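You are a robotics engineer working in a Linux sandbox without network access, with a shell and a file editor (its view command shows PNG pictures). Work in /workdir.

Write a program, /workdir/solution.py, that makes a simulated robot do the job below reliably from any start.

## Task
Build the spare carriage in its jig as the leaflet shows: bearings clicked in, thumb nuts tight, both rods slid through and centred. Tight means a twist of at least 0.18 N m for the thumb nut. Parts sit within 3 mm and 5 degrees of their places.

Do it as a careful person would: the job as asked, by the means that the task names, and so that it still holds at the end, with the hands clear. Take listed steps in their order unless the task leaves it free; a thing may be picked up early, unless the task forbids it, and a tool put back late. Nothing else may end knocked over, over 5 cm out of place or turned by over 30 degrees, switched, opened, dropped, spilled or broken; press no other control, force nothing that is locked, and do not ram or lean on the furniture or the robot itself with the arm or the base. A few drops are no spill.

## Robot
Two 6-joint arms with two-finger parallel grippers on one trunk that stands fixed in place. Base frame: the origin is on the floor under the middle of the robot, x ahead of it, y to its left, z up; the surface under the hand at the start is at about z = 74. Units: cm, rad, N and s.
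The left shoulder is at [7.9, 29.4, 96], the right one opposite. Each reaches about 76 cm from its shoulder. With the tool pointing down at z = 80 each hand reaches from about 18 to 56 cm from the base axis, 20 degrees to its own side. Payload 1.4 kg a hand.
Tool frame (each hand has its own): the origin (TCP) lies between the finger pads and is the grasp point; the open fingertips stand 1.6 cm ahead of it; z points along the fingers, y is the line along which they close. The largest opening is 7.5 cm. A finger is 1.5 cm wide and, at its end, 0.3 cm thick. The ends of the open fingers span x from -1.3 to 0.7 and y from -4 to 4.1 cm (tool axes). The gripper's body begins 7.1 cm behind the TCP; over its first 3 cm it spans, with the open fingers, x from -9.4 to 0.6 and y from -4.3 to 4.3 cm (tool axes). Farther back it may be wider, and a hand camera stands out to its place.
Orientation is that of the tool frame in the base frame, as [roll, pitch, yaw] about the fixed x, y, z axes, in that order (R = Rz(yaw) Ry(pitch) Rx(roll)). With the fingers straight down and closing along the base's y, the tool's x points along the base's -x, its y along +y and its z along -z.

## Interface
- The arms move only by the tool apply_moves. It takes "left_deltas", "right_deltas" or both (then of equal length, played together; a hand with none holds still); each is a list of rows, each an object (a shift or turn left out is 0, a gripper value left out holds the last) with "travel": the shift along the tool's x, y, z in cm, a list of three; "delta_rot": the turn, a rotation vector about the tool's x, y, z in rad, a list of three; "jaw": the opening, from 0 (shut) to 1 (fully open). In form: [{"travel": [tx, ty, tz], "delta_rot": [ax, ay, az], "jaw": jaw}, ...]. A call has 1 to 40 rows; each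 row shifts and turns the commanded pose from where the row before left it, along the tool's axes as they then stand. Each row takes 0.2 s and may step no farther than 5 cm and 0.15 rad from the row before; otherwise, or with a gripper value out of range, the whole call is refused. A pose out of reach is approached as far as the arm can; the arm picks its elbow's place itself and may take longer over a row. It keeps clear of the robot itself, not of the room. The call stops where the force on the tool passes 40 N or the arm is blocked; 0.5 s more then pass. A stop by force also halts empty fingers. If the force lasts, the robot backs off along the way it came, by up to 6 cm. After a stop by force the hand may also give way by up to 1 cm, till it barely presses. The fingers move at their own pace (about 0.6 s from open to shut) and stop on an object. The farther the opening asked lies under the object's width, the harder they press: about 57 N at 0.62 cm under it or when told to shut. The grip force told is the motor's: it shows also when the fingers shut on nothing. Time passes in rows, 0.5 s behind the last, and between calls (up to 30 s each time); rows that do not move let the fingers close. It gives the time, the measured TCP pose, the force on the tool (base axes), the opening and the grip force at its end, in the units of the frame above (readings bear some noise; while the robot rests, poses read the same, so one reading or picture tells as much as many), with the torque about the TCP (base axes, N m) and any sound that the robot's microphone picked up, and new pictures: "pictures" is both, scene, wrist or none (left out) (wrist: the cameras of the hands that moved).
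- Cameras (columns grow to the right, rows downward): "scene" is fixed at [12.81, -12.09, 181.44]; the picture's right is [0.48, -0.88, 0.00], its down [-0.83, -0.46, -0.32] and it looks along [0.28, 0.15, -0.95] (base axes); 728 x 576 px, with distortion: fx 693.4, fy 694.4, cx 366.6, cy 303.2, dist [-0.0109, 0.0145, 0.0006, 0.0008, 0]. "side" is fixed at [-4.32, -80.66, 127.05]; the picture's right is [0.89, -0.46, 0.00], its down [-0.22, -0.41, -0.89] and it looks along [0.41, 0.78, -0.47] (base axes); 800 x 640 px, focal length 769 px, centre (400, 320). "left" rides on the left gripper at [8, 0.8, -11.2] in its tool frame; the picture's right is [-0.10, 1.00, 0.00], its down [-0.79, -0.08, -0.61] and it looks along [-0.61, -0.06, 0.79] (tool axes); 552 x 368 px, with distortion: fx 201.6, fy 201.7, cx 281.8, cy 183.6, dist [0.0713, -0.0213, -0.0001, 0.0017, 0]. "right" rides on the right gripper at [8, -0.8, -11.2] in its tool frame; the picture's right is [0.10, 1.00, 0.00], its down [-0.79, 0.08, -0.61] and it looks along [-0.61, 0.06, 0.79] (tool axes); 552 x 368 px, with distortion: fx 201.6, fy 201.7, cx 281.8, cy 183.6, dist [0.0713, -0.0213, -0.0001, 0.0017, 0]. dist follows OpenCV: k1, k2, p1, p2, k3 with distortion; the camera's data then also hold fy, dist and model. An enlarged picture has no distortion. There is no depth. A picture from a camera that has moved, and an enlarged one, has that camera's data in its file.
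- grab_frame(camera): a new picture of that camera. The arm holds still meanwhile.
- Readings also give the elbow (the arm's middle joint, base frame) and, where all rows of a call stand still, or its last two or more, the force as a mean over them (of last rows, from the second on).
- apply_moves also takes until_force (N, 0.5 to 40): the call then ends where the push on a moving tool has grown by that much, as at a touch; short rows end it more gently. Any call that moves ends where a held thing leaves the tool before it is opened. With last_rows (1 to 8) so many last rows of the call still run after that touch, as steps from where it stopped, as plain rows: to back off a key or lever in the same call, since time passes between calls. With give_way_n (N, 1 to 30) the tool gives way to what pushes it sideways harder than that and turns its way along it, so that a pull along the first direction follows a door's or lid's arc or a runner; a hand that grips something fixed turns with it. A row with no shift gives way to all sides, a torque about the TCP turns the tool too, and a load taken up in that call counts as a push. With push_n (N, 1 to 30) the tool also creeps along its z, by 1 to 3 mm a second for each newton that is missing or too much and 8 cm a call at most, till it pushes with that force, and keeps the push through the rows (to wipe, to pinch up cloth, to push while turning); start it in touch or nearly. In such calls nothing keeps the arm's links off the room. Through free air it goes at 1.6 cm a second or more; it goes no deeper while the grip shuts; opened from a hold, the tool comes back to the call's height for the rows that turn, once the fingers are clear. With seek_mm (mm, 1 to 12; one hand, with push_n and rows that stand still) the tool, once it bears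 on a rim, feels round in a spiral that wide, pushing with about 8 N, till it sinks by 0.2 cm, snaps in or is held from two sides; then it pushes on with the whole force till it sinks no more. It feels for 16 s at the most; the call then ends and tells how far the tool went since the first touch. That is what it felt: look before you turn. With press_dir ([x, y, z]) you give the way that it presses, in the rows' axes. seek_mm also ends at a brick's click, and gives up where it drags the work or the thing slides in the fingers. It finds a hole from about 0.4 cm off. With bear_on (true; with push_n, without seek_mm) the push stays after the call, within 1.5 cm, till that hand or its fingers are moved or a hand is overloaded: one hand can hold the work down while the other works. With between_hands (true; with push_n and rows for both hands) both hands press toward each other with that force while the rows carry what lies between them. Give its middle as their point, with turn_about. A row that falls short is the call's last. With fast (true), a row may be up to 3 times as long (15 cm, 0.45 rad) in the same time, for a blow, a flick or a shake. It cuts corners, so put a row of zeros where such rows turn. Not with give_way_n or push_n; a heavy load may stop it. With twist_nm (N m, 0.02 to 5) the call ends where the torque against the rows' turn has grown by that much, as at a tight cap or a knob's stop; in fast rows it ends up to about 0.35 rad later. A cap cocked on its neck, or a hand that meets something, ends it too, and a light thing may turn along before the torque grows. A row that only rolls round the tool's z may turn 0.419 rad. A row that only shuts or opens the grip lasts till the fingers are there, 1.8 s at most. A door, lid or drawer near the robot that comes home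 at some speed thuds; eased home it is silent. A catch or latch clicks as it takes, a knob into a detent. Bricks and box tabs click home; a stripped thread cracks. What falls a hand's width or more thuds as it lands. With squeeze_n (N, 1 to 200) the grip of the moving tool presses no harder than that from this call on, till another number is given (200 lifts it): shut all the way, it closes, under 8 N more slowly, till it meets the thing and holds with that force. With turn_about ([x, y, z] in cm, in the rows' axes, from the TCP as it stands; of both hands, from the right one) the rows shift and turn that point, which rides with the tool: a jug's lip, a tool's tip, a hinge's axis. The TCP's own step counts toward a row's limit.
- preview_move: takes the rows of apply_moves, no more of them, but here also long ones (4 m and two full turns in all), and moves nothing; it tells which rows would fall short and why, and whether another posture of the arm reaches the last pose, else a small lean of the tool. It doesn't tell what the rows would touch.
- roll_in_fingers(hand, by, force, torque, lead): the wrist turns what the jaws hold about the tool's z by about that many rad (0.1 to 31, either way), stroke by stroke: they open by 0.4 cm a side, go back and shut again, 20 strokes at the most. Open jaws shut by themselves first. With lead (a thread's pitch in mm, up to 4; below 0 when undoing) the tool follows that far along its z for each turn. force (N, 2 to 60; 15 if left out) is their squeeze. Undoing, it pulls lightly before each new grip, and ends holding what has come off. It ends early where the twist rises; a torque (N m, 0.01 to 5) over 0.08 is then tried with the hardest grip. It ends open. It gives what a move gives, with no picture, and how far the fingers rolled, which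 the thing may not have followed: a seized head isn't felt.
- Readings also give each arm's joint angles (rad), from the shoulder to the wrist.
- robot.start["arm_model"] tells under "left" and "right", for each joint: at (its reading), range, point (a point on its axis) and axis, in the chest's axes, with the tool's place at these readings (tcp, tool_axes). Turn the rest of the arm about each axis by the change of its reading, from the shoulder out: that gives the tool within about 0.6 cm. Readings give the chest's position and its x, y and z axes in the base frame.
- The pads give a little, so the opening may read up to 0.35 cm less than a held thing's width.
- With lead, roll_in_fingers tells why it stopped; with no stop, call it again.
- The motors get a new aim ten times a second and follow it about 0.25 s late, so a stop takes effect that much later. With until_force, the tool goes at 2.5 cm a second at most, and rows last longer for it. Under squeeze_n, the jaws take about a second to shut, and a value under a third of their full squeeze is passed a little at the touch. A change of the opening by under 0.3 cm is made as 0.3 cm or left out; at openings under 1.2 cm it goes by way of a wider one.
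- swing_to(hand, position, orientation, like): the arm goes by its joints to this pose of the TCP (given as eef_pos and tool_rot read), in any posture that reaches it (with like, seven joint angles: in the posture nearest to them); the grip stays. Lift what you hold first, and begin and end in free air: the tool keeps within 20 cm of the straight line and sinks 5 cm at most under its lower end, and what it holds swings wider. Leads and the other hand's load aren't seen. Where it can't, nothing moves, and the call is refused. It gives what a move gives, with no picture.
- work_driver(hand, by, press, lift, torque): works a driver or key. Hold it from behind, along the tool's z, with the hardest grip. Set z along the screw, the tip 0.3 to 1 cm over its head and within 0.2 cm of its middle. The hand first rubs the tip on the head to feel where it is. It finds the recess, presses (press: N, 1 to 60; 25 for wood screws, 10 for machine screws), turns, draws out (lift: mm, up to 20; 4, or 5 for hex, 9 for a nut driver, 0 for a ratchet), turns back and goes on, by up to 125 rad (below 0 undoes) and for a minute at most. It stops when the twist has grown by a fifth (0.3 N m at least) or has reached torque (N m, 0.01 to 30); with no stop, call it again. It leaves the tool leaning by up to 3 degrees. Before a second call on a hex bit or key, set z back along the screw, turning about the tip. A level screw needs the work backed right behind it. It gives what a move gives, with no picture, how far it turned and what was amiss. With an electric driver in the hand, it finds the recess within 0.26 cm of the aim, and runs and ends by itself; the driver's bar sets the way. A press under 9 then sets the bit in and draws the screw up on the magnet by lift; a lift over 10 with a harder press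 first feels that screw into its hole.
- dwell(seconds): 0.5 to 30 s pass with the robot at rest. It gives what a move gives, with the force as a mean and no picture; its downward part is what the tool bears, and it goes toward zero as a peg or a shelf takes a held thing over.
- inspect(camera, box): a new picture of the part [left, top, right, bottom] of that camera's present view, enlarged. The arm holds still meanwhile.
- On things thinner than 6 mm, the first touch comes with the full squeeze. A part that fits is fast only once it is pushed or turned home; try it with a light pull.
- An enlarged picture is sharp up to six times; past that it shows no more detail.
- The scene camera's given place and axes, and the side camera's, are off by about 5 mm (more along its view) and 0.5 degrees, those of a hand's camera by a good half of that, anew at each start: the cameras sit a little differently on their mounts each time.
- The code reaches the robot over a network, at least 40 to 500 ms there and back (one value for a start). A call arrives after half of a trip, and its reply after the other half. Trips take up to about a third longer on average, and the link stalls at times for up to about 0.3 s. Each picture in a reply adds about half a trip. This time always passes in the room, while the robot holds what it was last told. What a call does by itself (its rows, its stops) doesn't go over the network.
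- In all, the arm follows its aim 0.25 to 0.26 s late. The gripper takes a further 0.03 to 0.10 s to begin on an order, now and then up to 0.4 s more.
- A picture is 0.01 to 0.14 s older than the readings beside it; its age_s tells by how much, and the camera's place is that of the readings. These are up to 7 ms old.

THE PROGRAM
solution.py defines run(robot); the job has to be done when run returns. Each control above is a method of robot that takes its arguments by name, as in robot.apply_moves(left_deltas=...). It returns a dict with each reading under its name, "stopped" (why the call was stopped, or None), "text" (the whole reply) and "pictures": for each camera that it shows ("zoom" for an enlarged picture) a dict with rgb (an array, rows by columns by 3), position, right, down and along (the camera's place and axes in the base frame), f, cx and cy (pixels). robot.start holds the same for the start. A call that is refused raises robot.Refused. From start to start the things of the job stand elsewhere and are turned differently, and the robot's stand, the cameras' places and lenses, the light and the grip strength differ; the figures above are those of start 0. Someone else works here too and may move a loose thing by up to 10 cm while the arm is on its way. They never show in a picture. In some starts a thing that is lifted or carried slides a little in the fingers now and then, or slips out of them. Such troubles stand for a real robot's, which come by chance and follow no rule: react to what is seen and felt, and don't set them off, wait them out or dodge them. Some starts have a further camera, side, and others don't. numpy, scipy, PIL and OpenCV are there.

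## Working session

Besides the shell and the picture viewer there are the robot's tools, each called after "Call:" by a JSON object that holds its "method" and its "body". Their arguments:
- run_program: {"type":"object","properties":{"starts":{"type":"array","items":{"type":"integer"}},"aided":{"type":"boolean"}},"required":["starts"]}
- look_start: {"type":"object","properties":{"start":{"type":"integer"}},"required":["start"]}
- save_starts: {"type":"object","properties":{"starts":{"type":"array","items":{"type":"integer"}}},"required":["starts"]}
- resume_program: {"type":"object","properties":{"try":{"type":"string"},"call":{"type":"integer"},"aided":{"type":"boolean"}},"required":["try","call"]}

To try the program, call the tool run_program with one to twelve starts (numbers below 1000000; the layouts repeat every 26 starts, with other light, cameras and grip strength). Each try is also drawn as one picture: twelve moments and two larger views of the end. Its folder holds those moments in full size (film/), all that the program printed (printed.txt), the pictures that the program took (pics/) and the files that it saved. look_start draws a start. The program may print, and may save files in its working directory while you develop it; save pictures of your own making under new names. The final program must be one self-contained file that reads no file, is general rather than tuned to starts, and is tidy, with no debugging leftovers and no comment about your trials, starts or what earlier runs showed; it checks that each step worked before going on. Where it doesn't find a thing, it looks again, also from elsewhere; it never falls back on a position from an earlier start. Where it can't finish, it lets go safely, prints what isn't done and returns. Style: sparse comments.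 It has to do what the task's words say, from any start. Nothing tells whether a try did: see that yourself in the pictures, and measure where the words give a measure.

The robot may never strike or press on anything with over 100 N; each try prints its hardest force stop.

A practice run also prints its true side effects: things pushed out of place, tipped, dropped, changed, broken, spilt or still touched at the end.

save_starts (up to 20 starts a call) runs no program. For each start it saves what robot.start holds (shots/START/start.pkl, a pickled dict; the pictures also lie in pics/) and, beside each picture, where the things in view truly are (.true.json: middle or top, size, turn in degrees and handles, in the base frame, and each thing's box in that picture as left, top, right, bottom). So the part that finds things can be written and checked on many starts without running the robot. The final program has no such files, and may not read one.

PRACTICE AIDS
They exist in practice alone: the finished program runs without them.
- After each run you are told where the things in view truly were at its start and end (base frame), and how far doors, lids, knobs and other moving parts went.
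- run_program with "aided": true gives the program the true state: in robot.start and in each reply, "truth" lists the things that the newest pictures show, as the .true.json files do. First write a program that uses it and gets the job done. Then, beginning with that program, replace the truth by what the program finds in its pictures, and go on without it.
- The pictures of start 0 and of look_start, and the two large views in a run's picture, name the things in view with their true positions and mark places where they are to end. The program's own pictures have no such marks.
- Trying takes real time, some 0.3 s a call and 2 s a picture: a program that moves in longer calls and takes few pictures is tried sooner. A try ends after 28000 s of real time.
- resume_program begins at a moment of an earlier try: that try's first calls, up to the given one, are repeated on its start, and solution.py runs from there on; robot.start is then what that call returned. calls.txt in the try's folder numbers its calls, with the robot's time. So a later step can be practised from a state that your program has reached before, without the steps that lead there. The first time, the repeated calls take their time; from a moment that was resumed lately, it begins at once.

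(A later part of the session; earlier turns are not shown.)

```bash
cd /workdir && wc -l src/*.py exp/*.py tools/* | tail -50 && cat mk.sh && cat src/a_geom.py src/d_arm.py
```

```text
   163 src/a_geom.py
   295 src/b_vision.py
   104 src/c_models.py
   289 src/d_arm.py
   360 src/e_find.py
   164 src/f_plan.py
   371 src/g_bench.py
   321 src/h_fetch.py
   430 src/i_job.py
    80 exp/dbg0.py
    32 exp/e1.py
    28 exp/e2.py
    27 exp/e3.py
    56 exp/e4.py
    50 exp/e5.py
    12 exp/full1.py
    26 exp/h0.py
    32 exp/noise.py
    14 exp/short1.py
     7 exp/x1.py
    32 exp/x2.py
    22 tools/cam.py
    16 tools/dbg.py
     8 tools/ed.py
    15 tools/ev.py
    27 tools/evall.py
    25 tools/lay.py
     3 tools/lg.sh
    22 tools/load.py
    63 tools/mock.py
    10 tools/mont.py
    17 tools/planall.py
    30 tools/refine.py
    20 tools/show.py
     9 tools/show2.py
    17 tools/surveys.py
    40 tools/tip2.py
    10 tools/tq.py
    10 tools/tr.py
  3257 total
#!/bin/bash
# mk.sh [run-folder call] [extra.py]
cd /workdir; cat src/*.py exp/dbg0.py tools/refine.py tools/dbg.py tools/load.py > /tmp/lib.py
cat src/*.py exp/dbg0.py > solution.py
if [ -d "$1" ]; then python - "$1" "$2" >> solution.py <<'P'
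import sys,pickle,base64,zlib
S=pickle.load(open(sys.argv[1]+'/states.pkl','rb')); c=int(sys.argv[2])
print('import base64,zlib\nRESUME=(%d,pickle.loads(zlib.decompress(base64.b64decode(%r))))'%(c,base64.b64encode(zlib.compress(pickle.dumps(S[c])))))
P
shift; shift; fi
for f in "$@"; do cat $f >> solution.py; done
import contextlib
import copy
import functools
import itertools
import math

import cv2
import numpy as np
from scipy import ndimage, spatial
from scipy.spatial.transform import Rotation

# ---------------------------------------------------------------- geometry

RAD = math.pi / 180
UP = np.array([0.0, 0.0, 1.0])
TABLE = 74.0


def vec(*a):
    return np.array(a, float)


def norm(v):
    return float(np.linalg.norm(v))


def unit(v):
    return np.asarray(v, float) / max(norm(v), 1e-12)


def cross(a, b):
    return vec(a[1] * b[2] - a[2] * b[1], a[2] * b[0] - a[0] * b[2], a[0] * b[1] - a[1] * b[0])


def ramp(x, low, high):
    return np.clip((x - low) / (high - low), 0, 1)


def rot(v):
    return cv2.Rodrigues(np.asarray(v, float).reshape(3, 1))[0]


def rotvec(R):
    return Rotation.from_matrix(R).as_rotvec()


def wrap(a, period=2 * math.pi):
    return (a + period / 2) % period - period / 2


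def level(angle):
    return vec(math.cos(angle), math.sin(angle), 0)


def swing(a, b):
    """The shortest turn from direction a to direction b."""
    return unit(cross(a, b)) * math.atan2(norm(cross(a, b)), a @ b)


def about(axis):
    """Axes whose z is this direction."""
    x = unit(cross(axis, UP)) if abs(axis[2]) < 0.999 else unit(cross(vec(0, 1, 0), axis))
    return np.stack([x, cross(axis, x), axis], 1)


class Pose:
    def __init__(self, R=None, p=None):
        self.R = np.eye(3) if R is None else np.array(R, float)
        self.p = np.zeros(3) if p is None else np.array(p, float)

    def __matmul__(self, other):
        R = self.R @ other.R
        return Pose(1.5 * R - 0.5 * R @ R.T @ R, self.R @ other.p + self.p)

    def __call__(self, points):
        return np.asarray(points, float) @ self.R.T + self.p

    def inv(self):
        return Pose(self.R.T, -self.R.T @ self.p)

    def moved(self, shift):
        return Pose(self.R, self.p + shift)

    def turned(self, v, about=None):
        about = self.p if about is None else about
        Q = rot(v)
        return Pose(Q @ self.R, about + Q @ (self.p - about))

    def toward(self, other, t):
        return Pose(self.R @ rot(t * rotvec(self.R.T @ other.R)), self.p + t * (other.p - self.p))

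    def gap(self, other):
        return norm(other.p - self.p), norm(rotvec(self.R.T @ other.R))


def tool_axes(yaw, tilt, roll=0.0):
    """Fingers down, leaning toward the heading `yaw` by `tilt`, the camera on the other side."""
    down = np.diag([-1.0, 1.0, -1.0])
    return rot([0, 0, yaw]) @ rot([0, -tilt, 0]) @ down @ rot([0, 0, roll])


# ---------------------------------------------------------------- arm kinematics

SHOULDER, UPPER, FORE, WRIST, ELBOW_SET = 2.0, 26.4, 25.225, 7.4, 0.24
FLANGE = vec(4.4, 0, 16.63)
LIMITS = np.array([[-2.583, 3.019], [-1.535, 2.059], [0.035, 3.054],
                   [-1.535, 1.535], [0.035, 3.106], [-2.059, 2.059]])
MIRROR = np.diag([1.0, -1.0, 1.0])


class Kinematics:
    """Closed-form model of one arm; the left is the mirror image of the right."""

    def __init__(self, side, base):
        self.M = MIRROR if side == "left" else np.eye(3)
        self.base = np.array(base, float)

    def chain(self, q):
        out, side = level(q[0]), level(q[0] + math.pi / 2)
        along = lambda a: math.sin(a) * out + math.cos(a) * UP
        a3 = q[1] + q[2] + q[3]
        shoulder = SHOULDER * out
        elbow = shoulder + UPPER * along(q[1])
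        wrist = elbow + FORE * along(q[1] + q[2] - ELBOW_SET)
        centre = wrist + WRIST * along(a3)
        z = math.sin(q[4]) * along(a3) + math.cos(q[4]) * side
        w = along(a3 + math.pi / 2)
        x = math.cos(q[5]) * w + math.sin(q[5]) * cross(z, w)
        R = np.stack([x, cross(z, x), z], 1)
        points = np.array([0 * out, shoulder, elbow, wrist, centre, centre]) @ self.M + self.base
        axes = np.array([UP, side, side, side, w, z]) @ self.M * self.M[1, 1]
        return Pose(self.M @ R @ self.M, self.M @ (centre + R @ FLANGE) + self.base), points, axes

    def forward(self, q):
        return self.chain(q)[0]

    def jacobian(self, q):
        pose, points, axes = self.chain(q)
        return np.vstack([np.cross(axes, pose.p - points).T, axes.T])

    def inverse(self, pose):
        """Joint angles, and the reach to spare in cm (below zero: out of reach)."""
        R = self.M @ pose.R @ self.M
        centre = self.M @ (pose.p - self.base) - R @ FLANGE
        q0 = math.atan2(centre[1], centre[0])
        out, side = level(q0), level(q0 + math.pi / 2)
        x, z = R[:, 0], R[:, 2]
        a3 = math.atan2(z @ out, z[2]) % (2 * math.pi)
        r = centre @ out - WRIST * math.sin(a3) - SHOULDER
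        h = centre[2] - WRIST * math.cos(a3)
        d = math.hypot(r, h)
        bend = math.acos(max(-1, min(1, (d * d - UPPER ** 2 - FORE ** 2) / (2 * UPPER * FORE))))
        q1 = math.atan2(r, h) - math.atan2(FORE * math.sin(bend), UPPER + FORE * math.cos(bend))
        q2 = bend + ELBOW_SET
        w = math.cos(a3) * out - math.sin(a3) * UP
        q = vec(q0, q1, q2, a3 - q1 - q2, math.acos(max(-1, min(1, z @ side))),
                math.atan2(-R[:, 1] @ w, x @ w))
        return q, UPPER + FORE - d

    def spare(self, pose):
        """Room to the nearest limit: cm of reach, or tenths of a radian of a joint."""
        q, reach = self.inverse(pose)
        return min(reach, 10 * float(np.min(np.minimum(q - LIMITS[:, 0], LIMITS[:, 1] - q))))


# ---------------------------------------------------------------- one arm

GAINS = vec(80, 80, 80, 10, 10, 10)                       # N m per rad
DRAG = vec(0.005, 0.028, 0.018, 0.023, 0.017, 0.014)      # how far friction holds a joint back
SLACK = vec(3.0, 2.2, 0.4, 0.9, 3.3, 2.1) / 1000          # play between a motor and its link
GRAIN = vec(0.6, 0.8, 1.0, 1.2, 1.5, 3.0) / 1000          # smaller steps are not made
JITTER = 0.08                                             # cm by which each command comes out differently
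# What the motors' readings miss (joint offsets, sag under weight, the stand's place): mean and spread.
USUAL = np.r_[np.zeros(6), -0.008, -0.003, -0.016, 0, np.zeros(3)]
UNKNOWN = np.r_[0.03, 0.025, 0.025, 0.04, 0.04, 0.05, 0.005, 0.005, 0.006, 0.006, 2.0, 2.0, 0.7]
JOINTS = np.arange(6)


class Setback(Exception):
    """A step went wrong and has to be tried anew."""


class Stuck(Exception):
    """The job can't be carried on."""


def twist(a, b):
    """The shift and turn that take pose a to pose b."""
    return np.r_[b.p - a.p, rotvec(b.R @ a.R.T)]


class Arm:
    """Commands joint angles through the tool's rows, ahead of the joints by their friction."""

    def __init__(self, robot, side):
        self.robot, self.side, self.sign = robot, side, 1 if side == "left" else -1
        points = robot.start["arm_model"][side]["point"]
        self.kin = Kinematics(side, vec(*points[0][:2], points[1][2]) + np.round(robot.start["chest position"], 1))
        self.q, self.play = np.delete(robot.start[side + "_joint angles"], 2), np.zeros(6)
        self.heard = ""
        self.read(robot.start)
        self.lens = robot.start["pictures"][side]
        first = Picture(self.lens)
        self.mount = self.eye = self.reading.inv() @ first.pose
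        self.looks, self.tint = 1, table_tint(first, vec(-0.16, -0.2))
        self.errors, self.spread, self.trim = USUAL, np.diag(UNKNOWN ** 2), Pose()
        self.drag = np.array([DRAG, 0 * DRAG, -DRAG])
        self.jaw, self.held, self.hold, self.gripped = OPENING, None, Pose(), 0.0
        self.resume()

    def read(self, reply):
        self.reading = Pose(Rotation.from_euler("xyz", reply[self.side + "_tool_rot"]).as_matrix(),
                            reply[self.side + "_eef_pos"])
        self.follow(self.sharpen(np.delete(reply[self.side + "_joint angles"], 2), self.reading, 0.035, 0.0018))
        self.width, self.stopped = reply[self.side + "_grip_width"], reply["stopped"]
        self.reply = reply
        self.heard += reply.get("heard") or ""

    def sharpen(self, q, pose, shift, turn):
        J, W = self.kin.jacobian(q), stiffness(shift, turn)
        return q + np.linalg.solve(J.T @ W @ J + np.eye(6) / 0.002 ** 2, J.T @ W @ twist(self.kin.forward(q), pose))

    def follow(self, q):
        self.q, self.play = q, np.clip(self.play + q - self.q, -SLACK, SLACK)

    def links(self):
        return self.q - self.play

    def resume(self):
        """Commands the arm to where it stands."""
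        self.aim, here = self.q.copy(), self.kin.forward(self.q)
        with contextlib.suppress(self.robot.Refused):
            self.read(self.robot.swing_to(hand=self.side, position=here.p.tolist(),
                                          orientation=Rotation.from_matrix(here.R).as_euler("xyz").tolist()))
        self.way, self.load = np.zeros(6, int), np.zeros(6)

    def bend(self, q, errors):
        pose, points, axes = self.kin.chain(q)
        masses = np.array([points[2], points[3], pose([-4.4, 0, -12])])
        levers = [(masses[min(j - 1, 2):] - points[j]).sum(0) for j in range(1, 5)]
        weight = [a[0] * r[1] - a[1] * r[0] for a, r in zip(axes[1:5], levers)]
        return errors[:6] + np.r_[0, errors[6:10] * weight / vec(60, 40, 12, 5), 0]

    def model(self, q, errors):
        return self.kin.forward(q + self.bend(q, errors)).moved(errors[10:])

    def pose(self, q=None):
        return self.trim @ self.model(self.links() if q is None else q, self.errors)

    def solve(self, pose):
        """Link angles at which the tool has this pose, and the room left to the arm's limits."""
        bent, reach = self.kin.inverse((self.trim.inv() @ pose).moved(-self.errors[10:]))
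        if reach < 0:
            return bent, reach
        q = bent - self.bend(bent, self.errors)
        straight = (UPPER + FORE) * (1 - math.cos(max(0.0, q[2] - ELBOW_SET) / 2))
        return q, min(reach, straight, 10 * float(np.min(np.minimum(q - LIMITS[:, 0], LIMITS[:, 1] - q))) - 0.3)

    def reachable(self, pose, margin=0.08):
        """The pose, drawn toward the shoulder as far as the arm needs."""
        for _ in range(40):
            q, spare = self.solve(pose)
            if spare > margin or q[2] > 0.7:
                break
            pose = pose.moved(0.3 * unit((self.kin.base - pose.p) * (1, 1, 0)))
        return pose

    def holds(self):
        return self.width > self.gripped - 0.45

    def split(self, a, b):
        """The way between two sets of joint angles, in steps that a row may take."""
        shift, turn = self.kin.forward(a).gap(self.kin.forward(b))
        if shift < 4.8 and turn < 0.145 and np.abs(b - a).max() < 0.3:
            return [b]
        return self.split(a, (a + b) / 2) + self.split((a + b) / 2, b)

    def send(self, aims, **options):
        """Runs through these commanded joint angles, a row for each."""
        aims = np.clip(aims, LIMITS[:, 0] + vec(0, 0, ELBOW_SET, 0, 0, 0) + 0.005, LIMITS[:, 1] - 0.005)
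        steps = [q for a, b in zip([self.aim, *aims], aims) for q in self.split(a, b)]
        for first in range(0, len(steps), 40):
            poses = [self.kin.forward(q) for q in [self.aim] + steps[first:first + 40]]
            rows = [{"travel": d.p.tolist(), "delta_rot": rotvec(d.R).tolist(), "jaw": self.jaw / OPENING}
                    for d in (a.inv() @ b for a, b in zip(poses, poses[1:]))]
            self.read(self.robot.apply_moves(**{self.side + "_deltas": rows}, **options))
            self.aim, stopped = steps[first + len(rows) - 1], self.stopped
            trace(self, len(rows))  #DBG
            if stopped:
                self.resume()
            if self.held and not self.holds():
                raise Setback("the " + self.held.kind.name + " slipped out")
            if stopped:
                raise Setback(stopped)

    def glide(self, goals, force=None, free=True, rest=1, push=False, **options):
        """Moves the links through these angles, ending with this force (N) on what the tool touches."""
        at, fresh = self.links(), np.zeros(6, bool)
        aim = self.q + (self.drag[0] + self.drag[2]) / 2
        before, load = self.load, np.zeros(6)
        if force is not None:
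            load = self.kin.jacobian(goals[-1])[:3].T @ force / 100 / GAINS
        aims, start = [], self.q
        for i, goal in enumerate(goals):
            moves = np.abs(goal - at) > GRAIN
            self.way = np.where(moves, np.sign(goal - at), self.way).astype(int)
            at, fresh = np.where(moves, goal, at), fresh | moves
            aim = np.where(moves, goal + self.way * SLACK + self.drag[1 - self.way, JOINTS], aim)
            if push:
                load = self.kin.jacobian(goal)[:3].T @ force / 100 / GAINS
            aims.append(aim + before + (load - before) * min(1, (i + 1) / (2 if push else len(goals))))
            self.follow(np.where(moves & (np.abs(goal - goals[-1]) > 0.03), goal + self.way * SLACK, self.q))
        self.load = load
        self.send(aims + aims[-1:] * rest, **options)
        if free and force is None and not before.any() and fresh.any():
            self.feel(np.flatnonzero(fresh), np.abs(self.q - start) < GRAIN / 2)

    def feel(self, moved, stuck):
        """Learns, from how far the moved joints stayed behind, how much they have to be led."""
        way, usual = self.way[moved], DRAG[moved]
        surprise = (self.aim - self.q + 0.002 * self.way * stuck)[moved] - self.drag[1 - way, moved]
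        if np.abs(surprise).max() > 0.06:
            note('SURPRISE', moved, np.round(surprise, 3).tolist(), self.q)  #DBG
            return self.resume()
        jitter, change = JITTER * np.linalg.pinv(self.kin.jacobian(self.aim))[moved, :3], np.diag((0.3 * usual) ** 2)
        drag = self.drag[1 - way, moved] + change @ np.linalg.solve(1.55 * change + jitter @ jitter.T, surprise)
        bound = np.minimum(usual + 0.002, 0.025)
        self.drag[1 - way, moved] = way * usual + np.clip(drag - way * usual, -bound, bound)

    def press(self, force, rows=4):
        """Presses with this force on what the tool touches, from the posture in which it stands."""
        load = self.kin.jacobian(self.links())[:3].T @ force / 100 / GAINS
        before, aim = self.aim, self.q + load + DRAG * np.clip(load / DRAG, -1, 1)
        self.load = aim - self.q
        self.send([before + (aim - before) * min(1, (i + 1) / rows) for i in range(rows + 1)])

    def easiest(self, direction, skew):
        """The direction, within an angle of this one, in which a push loads the wrist least."""
        J = self.kin.jacobian(self.links())[:3, 3:].T
        across = about(direction)[:, :2]
        lean = across @ np.linalg.lstsq(J @ across, -J @ direction, rcond=None)[0]
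        return direction + unit(lean) * min(norm(lean), math.tan(skew))

    def sweep(self, a, b, step=3.5):
        """Joint angles from a to b, easing off toward the end."""
        shift, angle = self.kin.forward(a).gap(self.kin.forward(b))
        n = math.ceil(1.4 * max(shift / step, angle / 0.11, np.abs(b - a).max() / 0.15)) + 1
        return [a + (b - a) * s * s * (3 - 2 * s) for s in np.arange(1, n + 1) / n]

    def line(self, a, b, step=1.0):
        """Joint angles along the straight way between two poses."""
        shift, angle = a.gap(b)
        n = max(1, math.ceil(1.3 * max(shift / step, angle / (0.06 * step))))
        return [self.solve(a.toward(b, math.sin(s * math.pi / 2)))[0] for s in np.arange(1, n + 1) / n]

    def arc(self, start, angle, centre):
        """Joint angles that turn the tool from a pose about the upright through a point."""
        pace = np.r_[0.3, 0.7, np.ones(max(0, math.ceil(abs(angle) / 0.13) - 2)), 0.7, 0.3]
        return [self.solve(start.turned(angle * s * UP, centre))[0] for s in np.cumsum(pace) / pace.sum()]

    def move(self, pose, step=1.0, **options):
        self.glide(self.line(self.pose(), pose, step), **options)

    def miss(self, pose, point):
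        """What a point of the tool still lacks of its place at this pose."""
        return pose(point) - self.pose()(point)

    def settle(self, pose, point, near=0.035, tries=4):
        """Brings a point of the tool to its place, moving as few joints as will do."""
        for _ in range(tries):
            here, J = self.pose(), self.kin.jacobian(self.links())
            J[:3] += np.cross(J[3:].T, here.R @ point).T
            weight = 1 / vec(0.02, 0.02, 0.04, 0.006, 0.006, 0.006)
            error = np.r_[self.miss(pose, point), rotvec(pose.R @ here.R.T)] * weight
            if norm(error[:3]) < near / 0.02 and norm(error[3:]) < 3:
                return
            J, choices = J * weight[:, None], []
            for used in itertools.product((False, True), repeat=6):
                step = np.linalg.lstsq(J * used, error, rcond=1e-6)[0]
                step *= np.abs(step) > GRAIN
                noise = GRAIN * np.where(step * self.way < 0, 2.0, 0.6) * (step != 0)
                choices.append((norm(error - J @ step) ** 2 + norm(J * noise) ** 2, step))
            step = min(choices, key=lambda c: c[0])[1]
            if not step.any():
                return
            self.glide([self.links() + step])

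    def open(self, width):
        self.held, self.jaw = None, min(width, OPENING)
        self.send([self.aim])

    def shut(self, force):
        self.jaw = 0.0
        self.send([self.aim] * 2, squeeze_n=force)

    def camera(self):
        return self.pose() @ self.eye

    def box(self, points, zoom):
        """The part of the camera's view that holds these points."""
        lens, local = self.lens, self.camera().inv()(points)
        n = local[:, :2] / np.maximum(local[:, 2:], 1)
        r = np.minimum(np.sum(n * n, 1, keepdims=True), 2.5)
        uv = lens["f"] * n * (1 + lens["dist"][0] * r + lens["dist"][1] * r * r) + [lens["cx"], lens["cy"]]
        size = vec(*lens["rgb"].shape[1::-1])
        lo, hi = np.clip(uv.min(0), 0, size), np.clip(uv.max(0), 0, size)
        half = size / 2 * np.clip(((hi - lo) / size).max(), 1 / zoom, 1)
        middle = np.clip((lo + hi) / 2, half, size - half)
        return np.r_[middle - half, middle + half]

    def look(self, box):
        pic = Picture(self.robot.inspect(camera=self.side, box=np.round(box).astype(int).tolist())["pictures"]["zoom"])
        self.looks += 1
        self.mount = self.mount.toward(self.reading.inv() @ pic.pose, 1 / max(self.looks, 12))
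        self.follow(self.sharpen(self.q, pic.pose @ self.mount.inv(), 0.008, 0.0004))
        pic.pose, pic.links, pic.tint = self.camera(), self.links(), self.tint
        pic.hand = finger_solids(self.width), self.eye.inv()
        keep(self, pic)  #DBG
        return pic

    def look_at(self, points, zoom=6.0):
        return self.look(self.box(points, zoom))

    def find_fingers(self):
        """Measures where the camera sits on the gripper."""
        solids, nominal = finger_solids(self.width), self.mount.inv()
        pic = self.look_at(self.pose()(np.vstack([s.corners for s in solids[:4]])))
        fit = Fit([pic], solids, slide(pic, solids, nominal, (), 25), stiffness(0.3, 0.003), prior=nominal)
        if fit.support > 0.7:
            self.eye = fit.pose.inv()
        return fit.support > 0.7

    def expect(self, place):
        """A fixed thing's pose before the camera, its change with the arm's errors, and its spread."""
        seen = lambda errors: (self.model(self.links(), errors) @ self.eye).inv() @ place
        pose = seen(self.errors)
        H = np.array([twist(pose, seen(self.errors + d)) for d in 1e-4 * np.eye(len(UNKNOWN))]).T / 1e-4
        return pose, H, H @ self.spread @ H.T

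    def learn(self, place, fit):
        """Corrects the arm's model by a fitted view of a thing whose place is known."""
        noise = np.linalg.inv(fit.information) + np.linalg.inv(stiffness(0.12, 0.003))
        before = self.errors
        for _ in range(2):
            pose, H, spread = self.expect(place)
            gain = self.spread @ H.T @ np.linalg.inv(spread + noise)
            self.errors = before + gain @ (twist(pose, fit.pose) + H @ (self.errors - before))
        self.spread = self.spread - gain @ H @ self.spread

    def anchor(self, place, seen):
        """Trims the model, for moves close by, so that a thing seen at this pose is at its place."""
        self.trim = place @ (self.camera() @ seen).inv() @ self.trim
```

```bash
cd /workdir && cat src/i_job.py
```

```text
# ---------------------------------------------------------------- building

# The leaflet's steps, in the carriage's axes.
STEPS = ([(BEARING, Pose(ALONG, clip)) for clip in CLIPS]
         + [(IDLER, Pose(p=[x, y, 1.0])) for x, y, _ in PINS]
         + [(SPACER, Pose(p=[x, y, 1.0])) for x, y, _ in STUDS]
         + [(COVER, Pose(p=[0, 0, 2.25]))]
         + [(NUT, Pose(p=[x, y, 3.15])) for x, y, _ in STUDS]
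         + [(ROD, Pose(ALONG, [x, 0, 1.05])) for x in (4.2, -4.2)])
TIGHT = 0.38         # N m as read: the twist asked for, the wrist's friction and a margin
FIRM = 0.22          # N m as read: more than a running nut takes


class Job(Fetcher):
    def aligned(self, arm, seat):
        """The tool's pose with the held thing at its seat, turned no more than that needs."""
        if arm.held.kind is not COVER:
            spin = twist(seat, arm.pose() @ arm.hold)[3:] @ seat.R[:, 2]
            seat = seat.turned(np.clip(spin, -0.04, 0.04) * seat.R[:, 2])
        return seat @ arm.hold.inv()

    def register(self, arm, guide):
        """Measures the held thing and the carriage from where the hand stands; guide: the points that matter."""
        kind, held = arm.held.kind, (arm.pose() @ arm.hold)(arm.held.kind.points * 1.15)
        close = arm.look_at(guide if kind is ROD else np.vstack([held, guide]), kind.zoom)
        wide = arm.look_at(self.jig(footprint(0 * UP, 7.5)))
        self.measure_held(arm, close)
        pose = arm.camera().inv() @ self.jig
        fit = Fit([wide, close], self.assembly(), pose, stiffness(0.25, 0.006), self.occluders(arm, close) + [(STAND, pose)],
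                  reaches=(9, 5, 2.5))
        note('register', fit.support, fit.count, (arm.camera() @ fit.pose)(self.jig.inv()(guide.mean(0))) - guide.mean(0), twist(self.jig, arm.camera() @ fit.pose)[3:] * 57); snap('reg', fit, [wide, close])  #DBG
        if fit.support > 0.55:
            arm.anchor(self.jig, fit.pose)

    def line_up(self, arm, seat):
        """Brings the held thing just above its guide; gives the tool's pose with the thing seated."""
        entry = ENTRY[arm.held.kind]
        for _ in range(3):
            self.register(arm, footprint(seat.p + (entry - 1) * UP, 1.2, 0.6))
            tool = self.aligned(arm, seat)
            miss = arm.miss(tool.moved(entry * UP), arm.hold.p)
            note('line up', miss)  #DBG
            if norm(miss[:2]) < 0.35:
                break
            if miss[2] > -0.3:
                self.rise(arm, miss[2] + 1.2, 0.5)
            arm.move(tool.moved((entry + 1.2) * UP), 0.5)
        arm.move(tool.moved((entry + 0.5) * UP), 0.5)
        return tool

    def hover(self, arm, seat):
        entry = ENTRY[arm.held.kind]
        self.travel(arm, seat.moved((3.5 + max(entry, 1.6)) * UP) @ arm.hold.inv())
        self.sight(arm)
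        self.measure_held(arm)
        arm.move(self.aligned(arm, seat).moved((entry + 1.6) * UP), 1.0)

    def lay_in(self, arm, seat):
        """Lowers a bearing onto its clip; where it stands on the clip's end, tries anew."""
        self.hover(arm, seat)
        self.listen()
        for _ in range(3):
            tool = self.line_up(arm, seat)
            arm.settle(tool.moved(0.9 * UP), arm.hold.p, 0.08)
            arm.move(tool.moved(0.45 * UP), 0.3, free=False)
            arm.settle(tool.moved(0.45 * UP), arm.hold.p, 0.12, 2)
            arm.move(tool, 0.3, free=False)
            miss = arm.miss(tool, arm.hold.p)
            note('on clip', miss)  #DBG
            if miss[2] > -0.45 and norm(miss[:2]) < 0.25:
                break
            arm.move(tool.moved(1.4 * UP), 0.5, free=False)
        else:
            arm.move(tool, 0.3, free=False)
        return True

    def feel_in(self, arm, mouth, point, way, along, span, depth):
        """Rubs a point of the held thing to and fro over its guide's mouth; tells whether it sinks in."""
        stops, lead = [-arm.miss(mouth, point)], 0.15
        sign = math.copysign(1, stops[0] @ along)
        for aside in (0, 0, 0.1, -0.1, 0.2, -0.2, None):
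            here, sinks, sign = stops[-1], np.array(stops) @ way, -sign
            note('  feel', aside, float(sinks[-1]), float(here @ along), float(here @ cross(way, along)), 'lead', float(lead), arm.reply[arm.side + '_ft_force'])  #DBG
            if sinks[-1] > min(depth, sinks.min() + 0.8 * depth):
                return norm(cross(here, way)) < 0.55
            if aside is None:
                return arm.held.kind is NUT and np.ptp(np.array(stops[-3:]) @ along) < 0.2
            goal = sign * (span + lead) * along + aside * cross(way, along) + sinks[-1] * way
            path = np.linspace(here, goal, 2 + int(norm(goal - here) / 0.12))[1:]
            arm.glide([arm.solve(mouth.moved(shift))[0] for shift in path], 3.0 * way, push=True)
            stops.append(-arm.miss(mouth, point))
            lead = np.clip(lead + 0.8 * (span - sign * stops[-1] @ along), 0, 0.6)

    def slip_on(self, arm, seat):
        """Lowers a bored thing over its pin or studs."""
        self.hover(arm, seat)
        kind, entry = arm.held.kind, ENTRY[arm.held.kind]
        out = unit((seat.p - arm.kin.base) * (1, 1, 0))
        for yaw in (0, 0.015, -0.015):
            tool = self.line_up(arm, seat).turned(yaw * UP, seat.p)
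            foot, mouth = arm.hold.p - arm.pose().R[2] * kind.half, tool.moved(entry * UP)
            arm.settle(mouth.moved(0.3 * UP), foot, 0.05)
            note('lined', arm.miss(mouth.moved(0.3 * UP), foot))  #DBG
            arm.move(mouth.moved(-0.8 * UP), 0.25, free=False)
            if self.feel_in(arm, mouth, foot, -UP, out, 0.28, 0.33):
                if kind is NUT:
                    self.turn(arm, seat.p, -0.9)
                    arm.press(0 * UP, 2)
                else:
                    arm.move(Pose(arm.pose().R, vec(*arm.pose().p[:2], tool.p[2] + 0.1)), 0.5, free=False)
                    note('down', arm.miss(tool, foot))  #DBG
                return True
            arm.press(0 * UP, 2)
            arm.move(arm.pose().moved(1.2 * UP), 0.5, free=False)
        self.rise(arm, 3, 1.0)
        return False

    def thread(self, arm, seat):
        """Slides the held rod through the first bearing and into the second."""
        axis, tip = seat.R[:, 2], lambda: arm.hold(10 * UP)
        at = lambda depth: self.aligned(arm, seat).moved((depth - ENTRY[ROD]) * axis)
        self.travel(arm, seat.moved(-(ENTRY[ROD] + 3) * axis + 5 * UP) @ arm.hold.inv())
        self.sight(arm)
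        self.measure_held(arm)
        arm.move(arm.reachable(at(-3)), 1.0)
        for up in (0, 0, 0.2, -0.2, 0.4):
            for _ in range(3):
                arm.move(at(-1.4), 0.6)
                self.register(arm, footprint(seat.p - 5.3 * axis, 1.6))
                note('line up', arm.miss(at(-1.4), tip()), twist(arm.pose(), at(-1.4))[3:] * 57)  #DBG
                if norm(arm.miss(at(-1.4), tip())) < 0.5:
                    break
            mouth = at(0).moved(up * UP)
            arm.move(mouth.moved(-0.6 * axis), 0.4)
            arm.settle(mouth.moved(-0.5 * axis), tip(), 0.05)
            note('lined', up, arm.miss(mouth.moved(-0.5 * axis), tip()))  #DBG
            arm.move(mouth.moved(1.2 * axis), 0.3, free=False)
            if self.feel_in(arm, mouth, tip(), axis, UP, 0.3, 0.75):
                lack = cross(axis, arm.miss(at(1.2), tip())) / norm(tip())
                arm.hold = arm.pose().inv() @ (arm.pose() @ arm.hold).turned(lack, arm.pose()(TIP))
                self.feed(arm, seat, -ROD_SHORT, 0.4)
                return True
            arm.press(0 * UP, 2)
            arm.move(arm.pose().moved((arm.miss(mouth, tip()) @ axis - 1.2) * axis), 0.5, free=False)
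        arm.move(arm.reachable(at(-3)), 0.6)
        self.rise(arm, 4, 1.0)
        return False

    def feed(self, arm, line, target, near):
        """Slides the held rod in its bearings to this offset, in short pushes; stirs it where it sticks."""
        axis, lag, stir = line.R[:, 2], 0.1, 0.0
        offset = lambda: ((arm.pose() @ arm.hold).p - line.p) @ axis
        with contextlib.suppress(Setback):
            for _ in range(24):
                start = offset()
                rest = target - start
                if abs(rest) < near or stir > 0.05 or self.heard("pop"):
                    break
                step, tool = math.copysign(min(abs(rest) + lag, 1.3), rest), self.aligned(arm, line).moved(-0.05 * UP)
                ways = [line.R @ level(0.6 * i) * stir * min(1, i / 4, (19 - i) / 4) for i in range(20 if stir else 3)]
                arm.glide([arm.solve(tool.moved((start + step * min(1, (i + 1) / 3)) * axis).turned(way, line.p - 3.6 * axis))[0]
                           for i, way in enumerate(ways)], free=False)
                made = (offset() - start) * np.sign(step)
                note('fed', float(offset()), 'step', float(step), 'made', float(made), 'stir', stir, arm.miss(tool.moved(offset() * axis), TIP), np.round(arm.aim - arm.q, 3).tolist())  #DBG
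                lag = np.clip(abs(step) - made, 0, 1) if made < abs(rest) else 0.7 * lag
                stir = stir + 0.012 if abs(step) > 1 and made < min(0.45, abs(rest) / 2) else 0.0
            arm.press(0 * UP, 2)

    def bring(self, kind, place):
        """Fetches a thing, puts it on its guide and lets go; gives it, or None if it didn't go on."""
        arm, seat = self.fetch(kind, place)
        checkpoint(self, 'held', arm=arm.side, seat=seat)  #DBG
        if not {BEARING: self.lay_in, ROD: self.thread}.get(kind, self.slip_on)(arm, seat):
            self.set_down(arm, place)
            return None
        return self.let_go(arm)

    def check(self, thing, place):
        """Looks whether a thing has slid down to its seat; one that is seen to hang counts as loose."""
        seen = self.seen_at(self.busy, thing.kind, place, (0, 0.5, 1.0))
        if seen and seen.p[2] > place.p[2] + 0.4:
            self.sight(self.busy)
            seen = self.seen_at(self.busy, thing.kind, place, (0, 0.5, 1.0))
        thing.pose = seen or place
        return thing.pose.p[2] < place.p[2] + 0.4

    def click(self, thing, place):
        """Presses a bearing home with the shut fingertips, till it snaps."""
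        room, point, choices = self.room(thing), vec(0.3, 0, 2.27), []
        for arm, yaw, tilt in itertools.product(self.arms, (0, -15, 15, -30, 30), TILTS[TILTS > 0]):
            R = self.jig.R @ tool_axes(yaw * RAD, tilt)
            tool = Pose(R, place.p - R @ point)
            ease = room.ease(arm, tool, (0.0,), lift=2.5)
            if ease is not None:
                far = norm(place.p - arm.kin.base)
                choices.append((ease - 0.5 * tilt - 0.01 * abs(yaw) - 0.5 * (arm is not self.busy) - 0.2 * max(0, far - 54), arm, tool))
        snapped = lambda: self.heard("snap")
        for _ in range(2):
            seen = self.seen_at(self.busy, BEARING, place, (0, 0.4))
            thing.pose = seen or place
            if snapped() or not choices or seen and (abs(seen.R[2, 2]) > 0.075 or norm((seen.p - place.p)[:2]) > 0.4):
                break
            _, arm, tool = best(choices)
            note('click', arm.side, math.degrees(math.acos(-tool.R[2, 2])), float(norm(place.p - arm.kin.base)))  #DBG
            self.travel(arm, tool.moved(3.5 * UP), 0.0)
            self.sight(arm)
            arm.move(tool.moved(0.8 * UP))
            arm.settle(tool.moved(0.7 * UP), point, 0.1, 3)
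            arm.move(tool.moved(0.1 * UP), 0.3, free=False)
            with contextlib.suppress(Setback):
                for force in (6, 14, 16, 18, 20, 22, 24, 26):
                    arm.press(force * arm.easiest(-UP, 12 * RAD), 3)
                    note('press', force, arm.heard, arm.miss(tool, point), arm.reply[arm.side + '_ft_force'])  #DBG
                    if snapped():
                        break
            arm.press(0 * UP, 3)
            self.rise(arm, 4)
            if snapped():
                break
        return snapped()

    def reseat(self, place):
        """Presses home again a bearing that was heard to leave its clip."""
        if self.heard("pop"):
            self.listen()
            for bearing in sorted((t for t in self.things if t.kind is BEARING and t.mounted), key=lambda t: norm(t.pose.p - place.p))[:2]:
                seat, bearing.mounted = bearing.pose, False
                snapped = self.click(bearing, seat)
                bearing.pose, bearing.mounted = seat, True
                if snapped:
                    return
            raise Stuck("a bearing has come out of its clip")

    def turning(self, room, arm, centres):
        """The tilt and the range of headings that give the longest clockwise stroke on a nut."""
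        out = centres[0] - arm.kin.base
        headings, choices = math.atan2(out[1], out[0]) + np.arange(100, -101, -10) * RAD, []
        for tilt in np.arange(0, 46, 5) * RAD:
            free = [all(room.ease(arm, nut_grip(c, heading, tilt), (3.6,), 0.25, 2, 1.3) is not None for c in centres)
                    for heading in headings]
            runs, n = ndimage.label(free)
            for k in range(n):
                span = headings[runs == k + 1]
                choices.append((span[0] - span[-1] - 1.5 * tilt, arm, tilt, span[0], span[-1]))
        return best(choices)

    def turn(self, arm, centre, angle):
        """Turns the gripped nut about its stud, bearing down on it all the while; tells whether it then resists."""
        start, resists = arm.pose(), True
        with contextlib.suppress(Setback):
            arm.glide(arm.arc(start, angle, centre), -3.0 * UP, push=True)
            resists = arm.reply[arm.side + "_moment"][2] > FIRM
        note('turn', float(angle), resists, 'did', twist(start, arm.pose())[3:], 'at', arm.pose()(start.inv()(centre)) - centre, arm.reply[arm.side + '_moment'], float(arm.width))  #DBG
        return resists

    def tighten(self, arm, centre):
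        """Turns the gripped nut on in small steps; tells whether it then bears the full twist."""
        start, twists = arm.pose(), []
        for step in range(1, 15):
            with contextlib.suppress(Setback):
                arm.glide([arm.solve(start.turned(-0.04 * step * UP, centre))[0]], -2.0 * UP, push=True)
            twists.append(arm.reply[arm.side + "_moment"][2])
            if np.sum(np.array(twists) > TIGHT) == 3 or step > 3 and max(twists[-2:]) < FIRM:
                break
        note('tighten', np.array(twists))  #DBG
        return np.sum(np.array(twists) > TIGHT) >= 2

    def screw_down(self, nut, place):
        """Runs a nut down its stud, stroke by stroke, and tightens it."""
        room = self.room(nut, *self.loose(CARRIAGE))
        plans = [self.turning(room, a, [place.p, place.p + 0.6 * UP]) for a in self.arms]
        if not any(plans):
            raise Stuck("the nut can't be turned")
        _, arm, tilt, first, last = best([(p[0] + 0.4 * (p[1] is self.busy), *p[1:]) for p in plans if p])
        note('strokes', arm.side, math.degrees(tilt), math.degrees(first), math.degrees(last))  #DBG
        height, near = min(nut.pose.p[2] - place.p[2], 0.7), False
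        self.travel(arm, nut_grip(place.p, first, tilt).moved(4 * UP), 3.8)
        self.sight(arm)
        arm.move(nut_grip(place.p, first, tilt).moved(2 * UP))
        for _ in range(math.ceil(75 / (first - last))):
            seen = self.seen_at(arm, NUT, place, (height, height + 0.3, height - 0.3))
            height = np.clip(seen.p[2] - place.p[2] if seen else height - 0.02 * (first - last), 0, 1.2)
            nut.pose = place.moved(height * UP)
            tool = nut_grip(nut.pose.p, first, tilt)
            if arm.pose().gap(tool)[0] > 0.6:
                arm.move(tool, 0.5)
            arm.settle(tool, TIP, 0.15, 2)
            arm.shut(45)
            note('regrip', arm.miss(tool, TIP), float(arm.width))  #DBG
            gone = arm.width < 2
            tight = not gone and near and self.tighten(arm, nut.pose.p)
            heading = lambda: (first + last) / 2 + twist(nut_grip(nut.pose.p, (first + last) / 2, tilt), arm.pose())[5]
            if not gone and not tight:
                near = self.turn(arm, nut.pose.p, last - heading()) or height < 0.15
            arm.press(0 * UP, 2)
            arm.open(3.8)
            if gone or tight:
                self.rise(arm, 4, 1.0)
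                return tight
            now = heading()
            arm.glide(arm.arc(nut_grip(nut.pose.p, now, tilt), first - now, nut.pose.p))
        raise Stuck("a nut does not get tight")

    def shift_rod(self, rod, place):
        """Takes a rod in the bearings by one end and slides it to the middle."""
        room, choices, stroke = self.room(rod), [], place.p - rod.pose.p
        for arm, grip in itertools.product(self.arms, rod_grips(rod, (5, 20, 35), (18.4,))):
            eases = []
            for share in np.linspace(0, 1, 2 + int(norm(stroke) / 1.5)):
                eases.append(room.ease(arm, grip.tool.moved(share * stroke), (2.2, 0.8), lift=2.5))
                if eases[-1] is None:
                    break
            else:
                choices.append((min(eases) - 0.3 * grip.cost + 0.5 * (arm is self.busy), arm, grip.tool))
        if not choices:
            raise Stuck("a rod's end can't be reached")
        _, arm, tool = best(choices)
        note('shift', arm.side, tool.R[:, 2], stroke)  #DBG
        self.travel(arm, tool.moved(3.5 * UP), 2.2)
        self.sight(arm)
        arm.move(tool.moved(1.8 * UP))
        arm.settle(tool.moved(1.7 * UP), TIP, 0.12, 3)
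        arm.move(tool, 0.5, free=False)
        self.sight(arm)
        arm.settle(tool, TIP, 0.12, 3)
        note('at grip', arm.miss(tool, TIP))  #DBG
        arm.shut(30)
        note('shut', float(arm.width))  #DBG
        if arm.width > 0.4:
            line = Pose(about(place.R[:, 2] * np.sign(place.R[:, 2] @ (rod.pose.p - tool.p))), place.p)
            arm.held, arm.gripped, arm.hold = rod, arm.width, arm.pose().inv() @ Pose(line.R, rod.pose.p)
            self.feed(arm, line, 0.0, 0.07)
            self.let_go(arm, 1.0)
        self.rise(arm, 4, 1.0)

    def rod_ends(self, arm, pose, span):
        """How far those ends of a rod in the bearings that are seen clearly lie from this pose."""
        shifts = []
        for end in (-1, 1):
            pic = arm.look_at(footprint(pose(10 * end * UP), span + 0.6))
            others = [pic.hand, (STAND + self.assembly(), pic.pose.inv() @ self.jig)]
            shift, clearness = rod_end([pic], pic.pose.inv() @ pose, others, end, span)
            note('  end', end, span, float(shift), float(clearness))  #DBG
            shifts += [shift] * bool(clearness > 32 / span ** 2 and abs(shift) < span - 0.1)
        return shifts

    def rod_offset(self, place, guess):
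        """How far along its axis a rod in the bearings is seen from centred, or None."""
        arm, looks = self.busy, 0
        for tilt, height in ((15, 6.5), (25, 9), (35, 7), (20, 7.5), (10, 10), (45, 9), (5, 8), (30, 11)):
            view = arm.reachable(Pose(self.jig.R @ tool_axes(0, tilt * RAD), place.p + height * UP))
            if arm.solve(view)[1] > 0.05:
                self.travel(arm, view, 0.0)
                self.sight(arm)
                looks += 1
                shifts = self.rod_ends(arm, place @ Pose(p=guess * UP), 2.0)
                if len(shifts) == 2 and np.ptp(shifts) < 0.5 or len(shifts) == 1 and looks > 2:
                    return guess + np.mean(shifts)
                if not shifts:
                    guess += np.mean(self.rod_ends(arm, place @ Pose(p=guess * UP), 8.0) or [-guess])
        return None

    def centre(self, rod, place):
        """Slides a rod through its bearings till both ends stand out alike."""
        believed = lambda: (rod.pose.p - place.p) @ place.R[:, 2]
        offset = believed()
        for _ in range(5):
            rod.pose = place @ Pose(p=offset * UP)
            self.reseat(place)
            self.shift_rod(rod, place)
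            self.reseat(place)
            offset = self.rod_offset(place, believed())
            note('offset', offset)  #DBG
            if offset is None:
                self.things.remove(rod)
                return False
            if abs(offset) < 0.16:
                break
        if abs(offset) > 0.3:
            raise Stuck("a rod could not be centred")
        return True

    def mount(self, kind, place):
        finish, thing = {BEARING: self.click, NUT: self.screw_down, ROD: self.centre}.get(kind, self.check), None
        stopped = False
        for _ in range(10):
            try:
                if stopped:
                    stopped = False
                    self.recover()
                thing = thing or self.bring(kind, place)
                if thing:
                    self.rise(self.busy, 4, 1.0)
                    checkpoint(self, 'let go', thing=thing)  #DBG
                    if finish(thing, place):
                        thing.pose, thing.mounted = place, True
                        return
                    note('NOT DONE', kind.name)  #DBG
                thing = None
            except Setback as setback:
                note('SETBACK', str(setback))  #DBG
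                stopped = True
        raise Stuck("the " + kind.name + " could not be put in")

    def build(self):
        self.survey()
        for kind, pose in STEPS:
            self.mount(kind, self.jig @ pose)
        self.park(self.busy)

    def give_up(self):
        """Sets down what a hand holds, and takes the hands away."""
        if self.busy:
            self.recover()
            if self.busy.held:
                self.set_down(self.busy, self.jig)
            self.park(self.busy)


def run(robot):
    job = Job(robot)
    try:
        job.build()
    except (Stuck, Setback, robot.Refused) as trouble:
        lacking = ", ".join(f"{job.lacking(kind)} x {kind.name}" for kind in COUNTS if job.lacking(kind))
        print(f"Stopped: {trouble}. Not in place: {lacking or 'nothing'}.")
        with contextlib.suppress(Stuck, Setback, robot.Refused):
            job.give_up()
```

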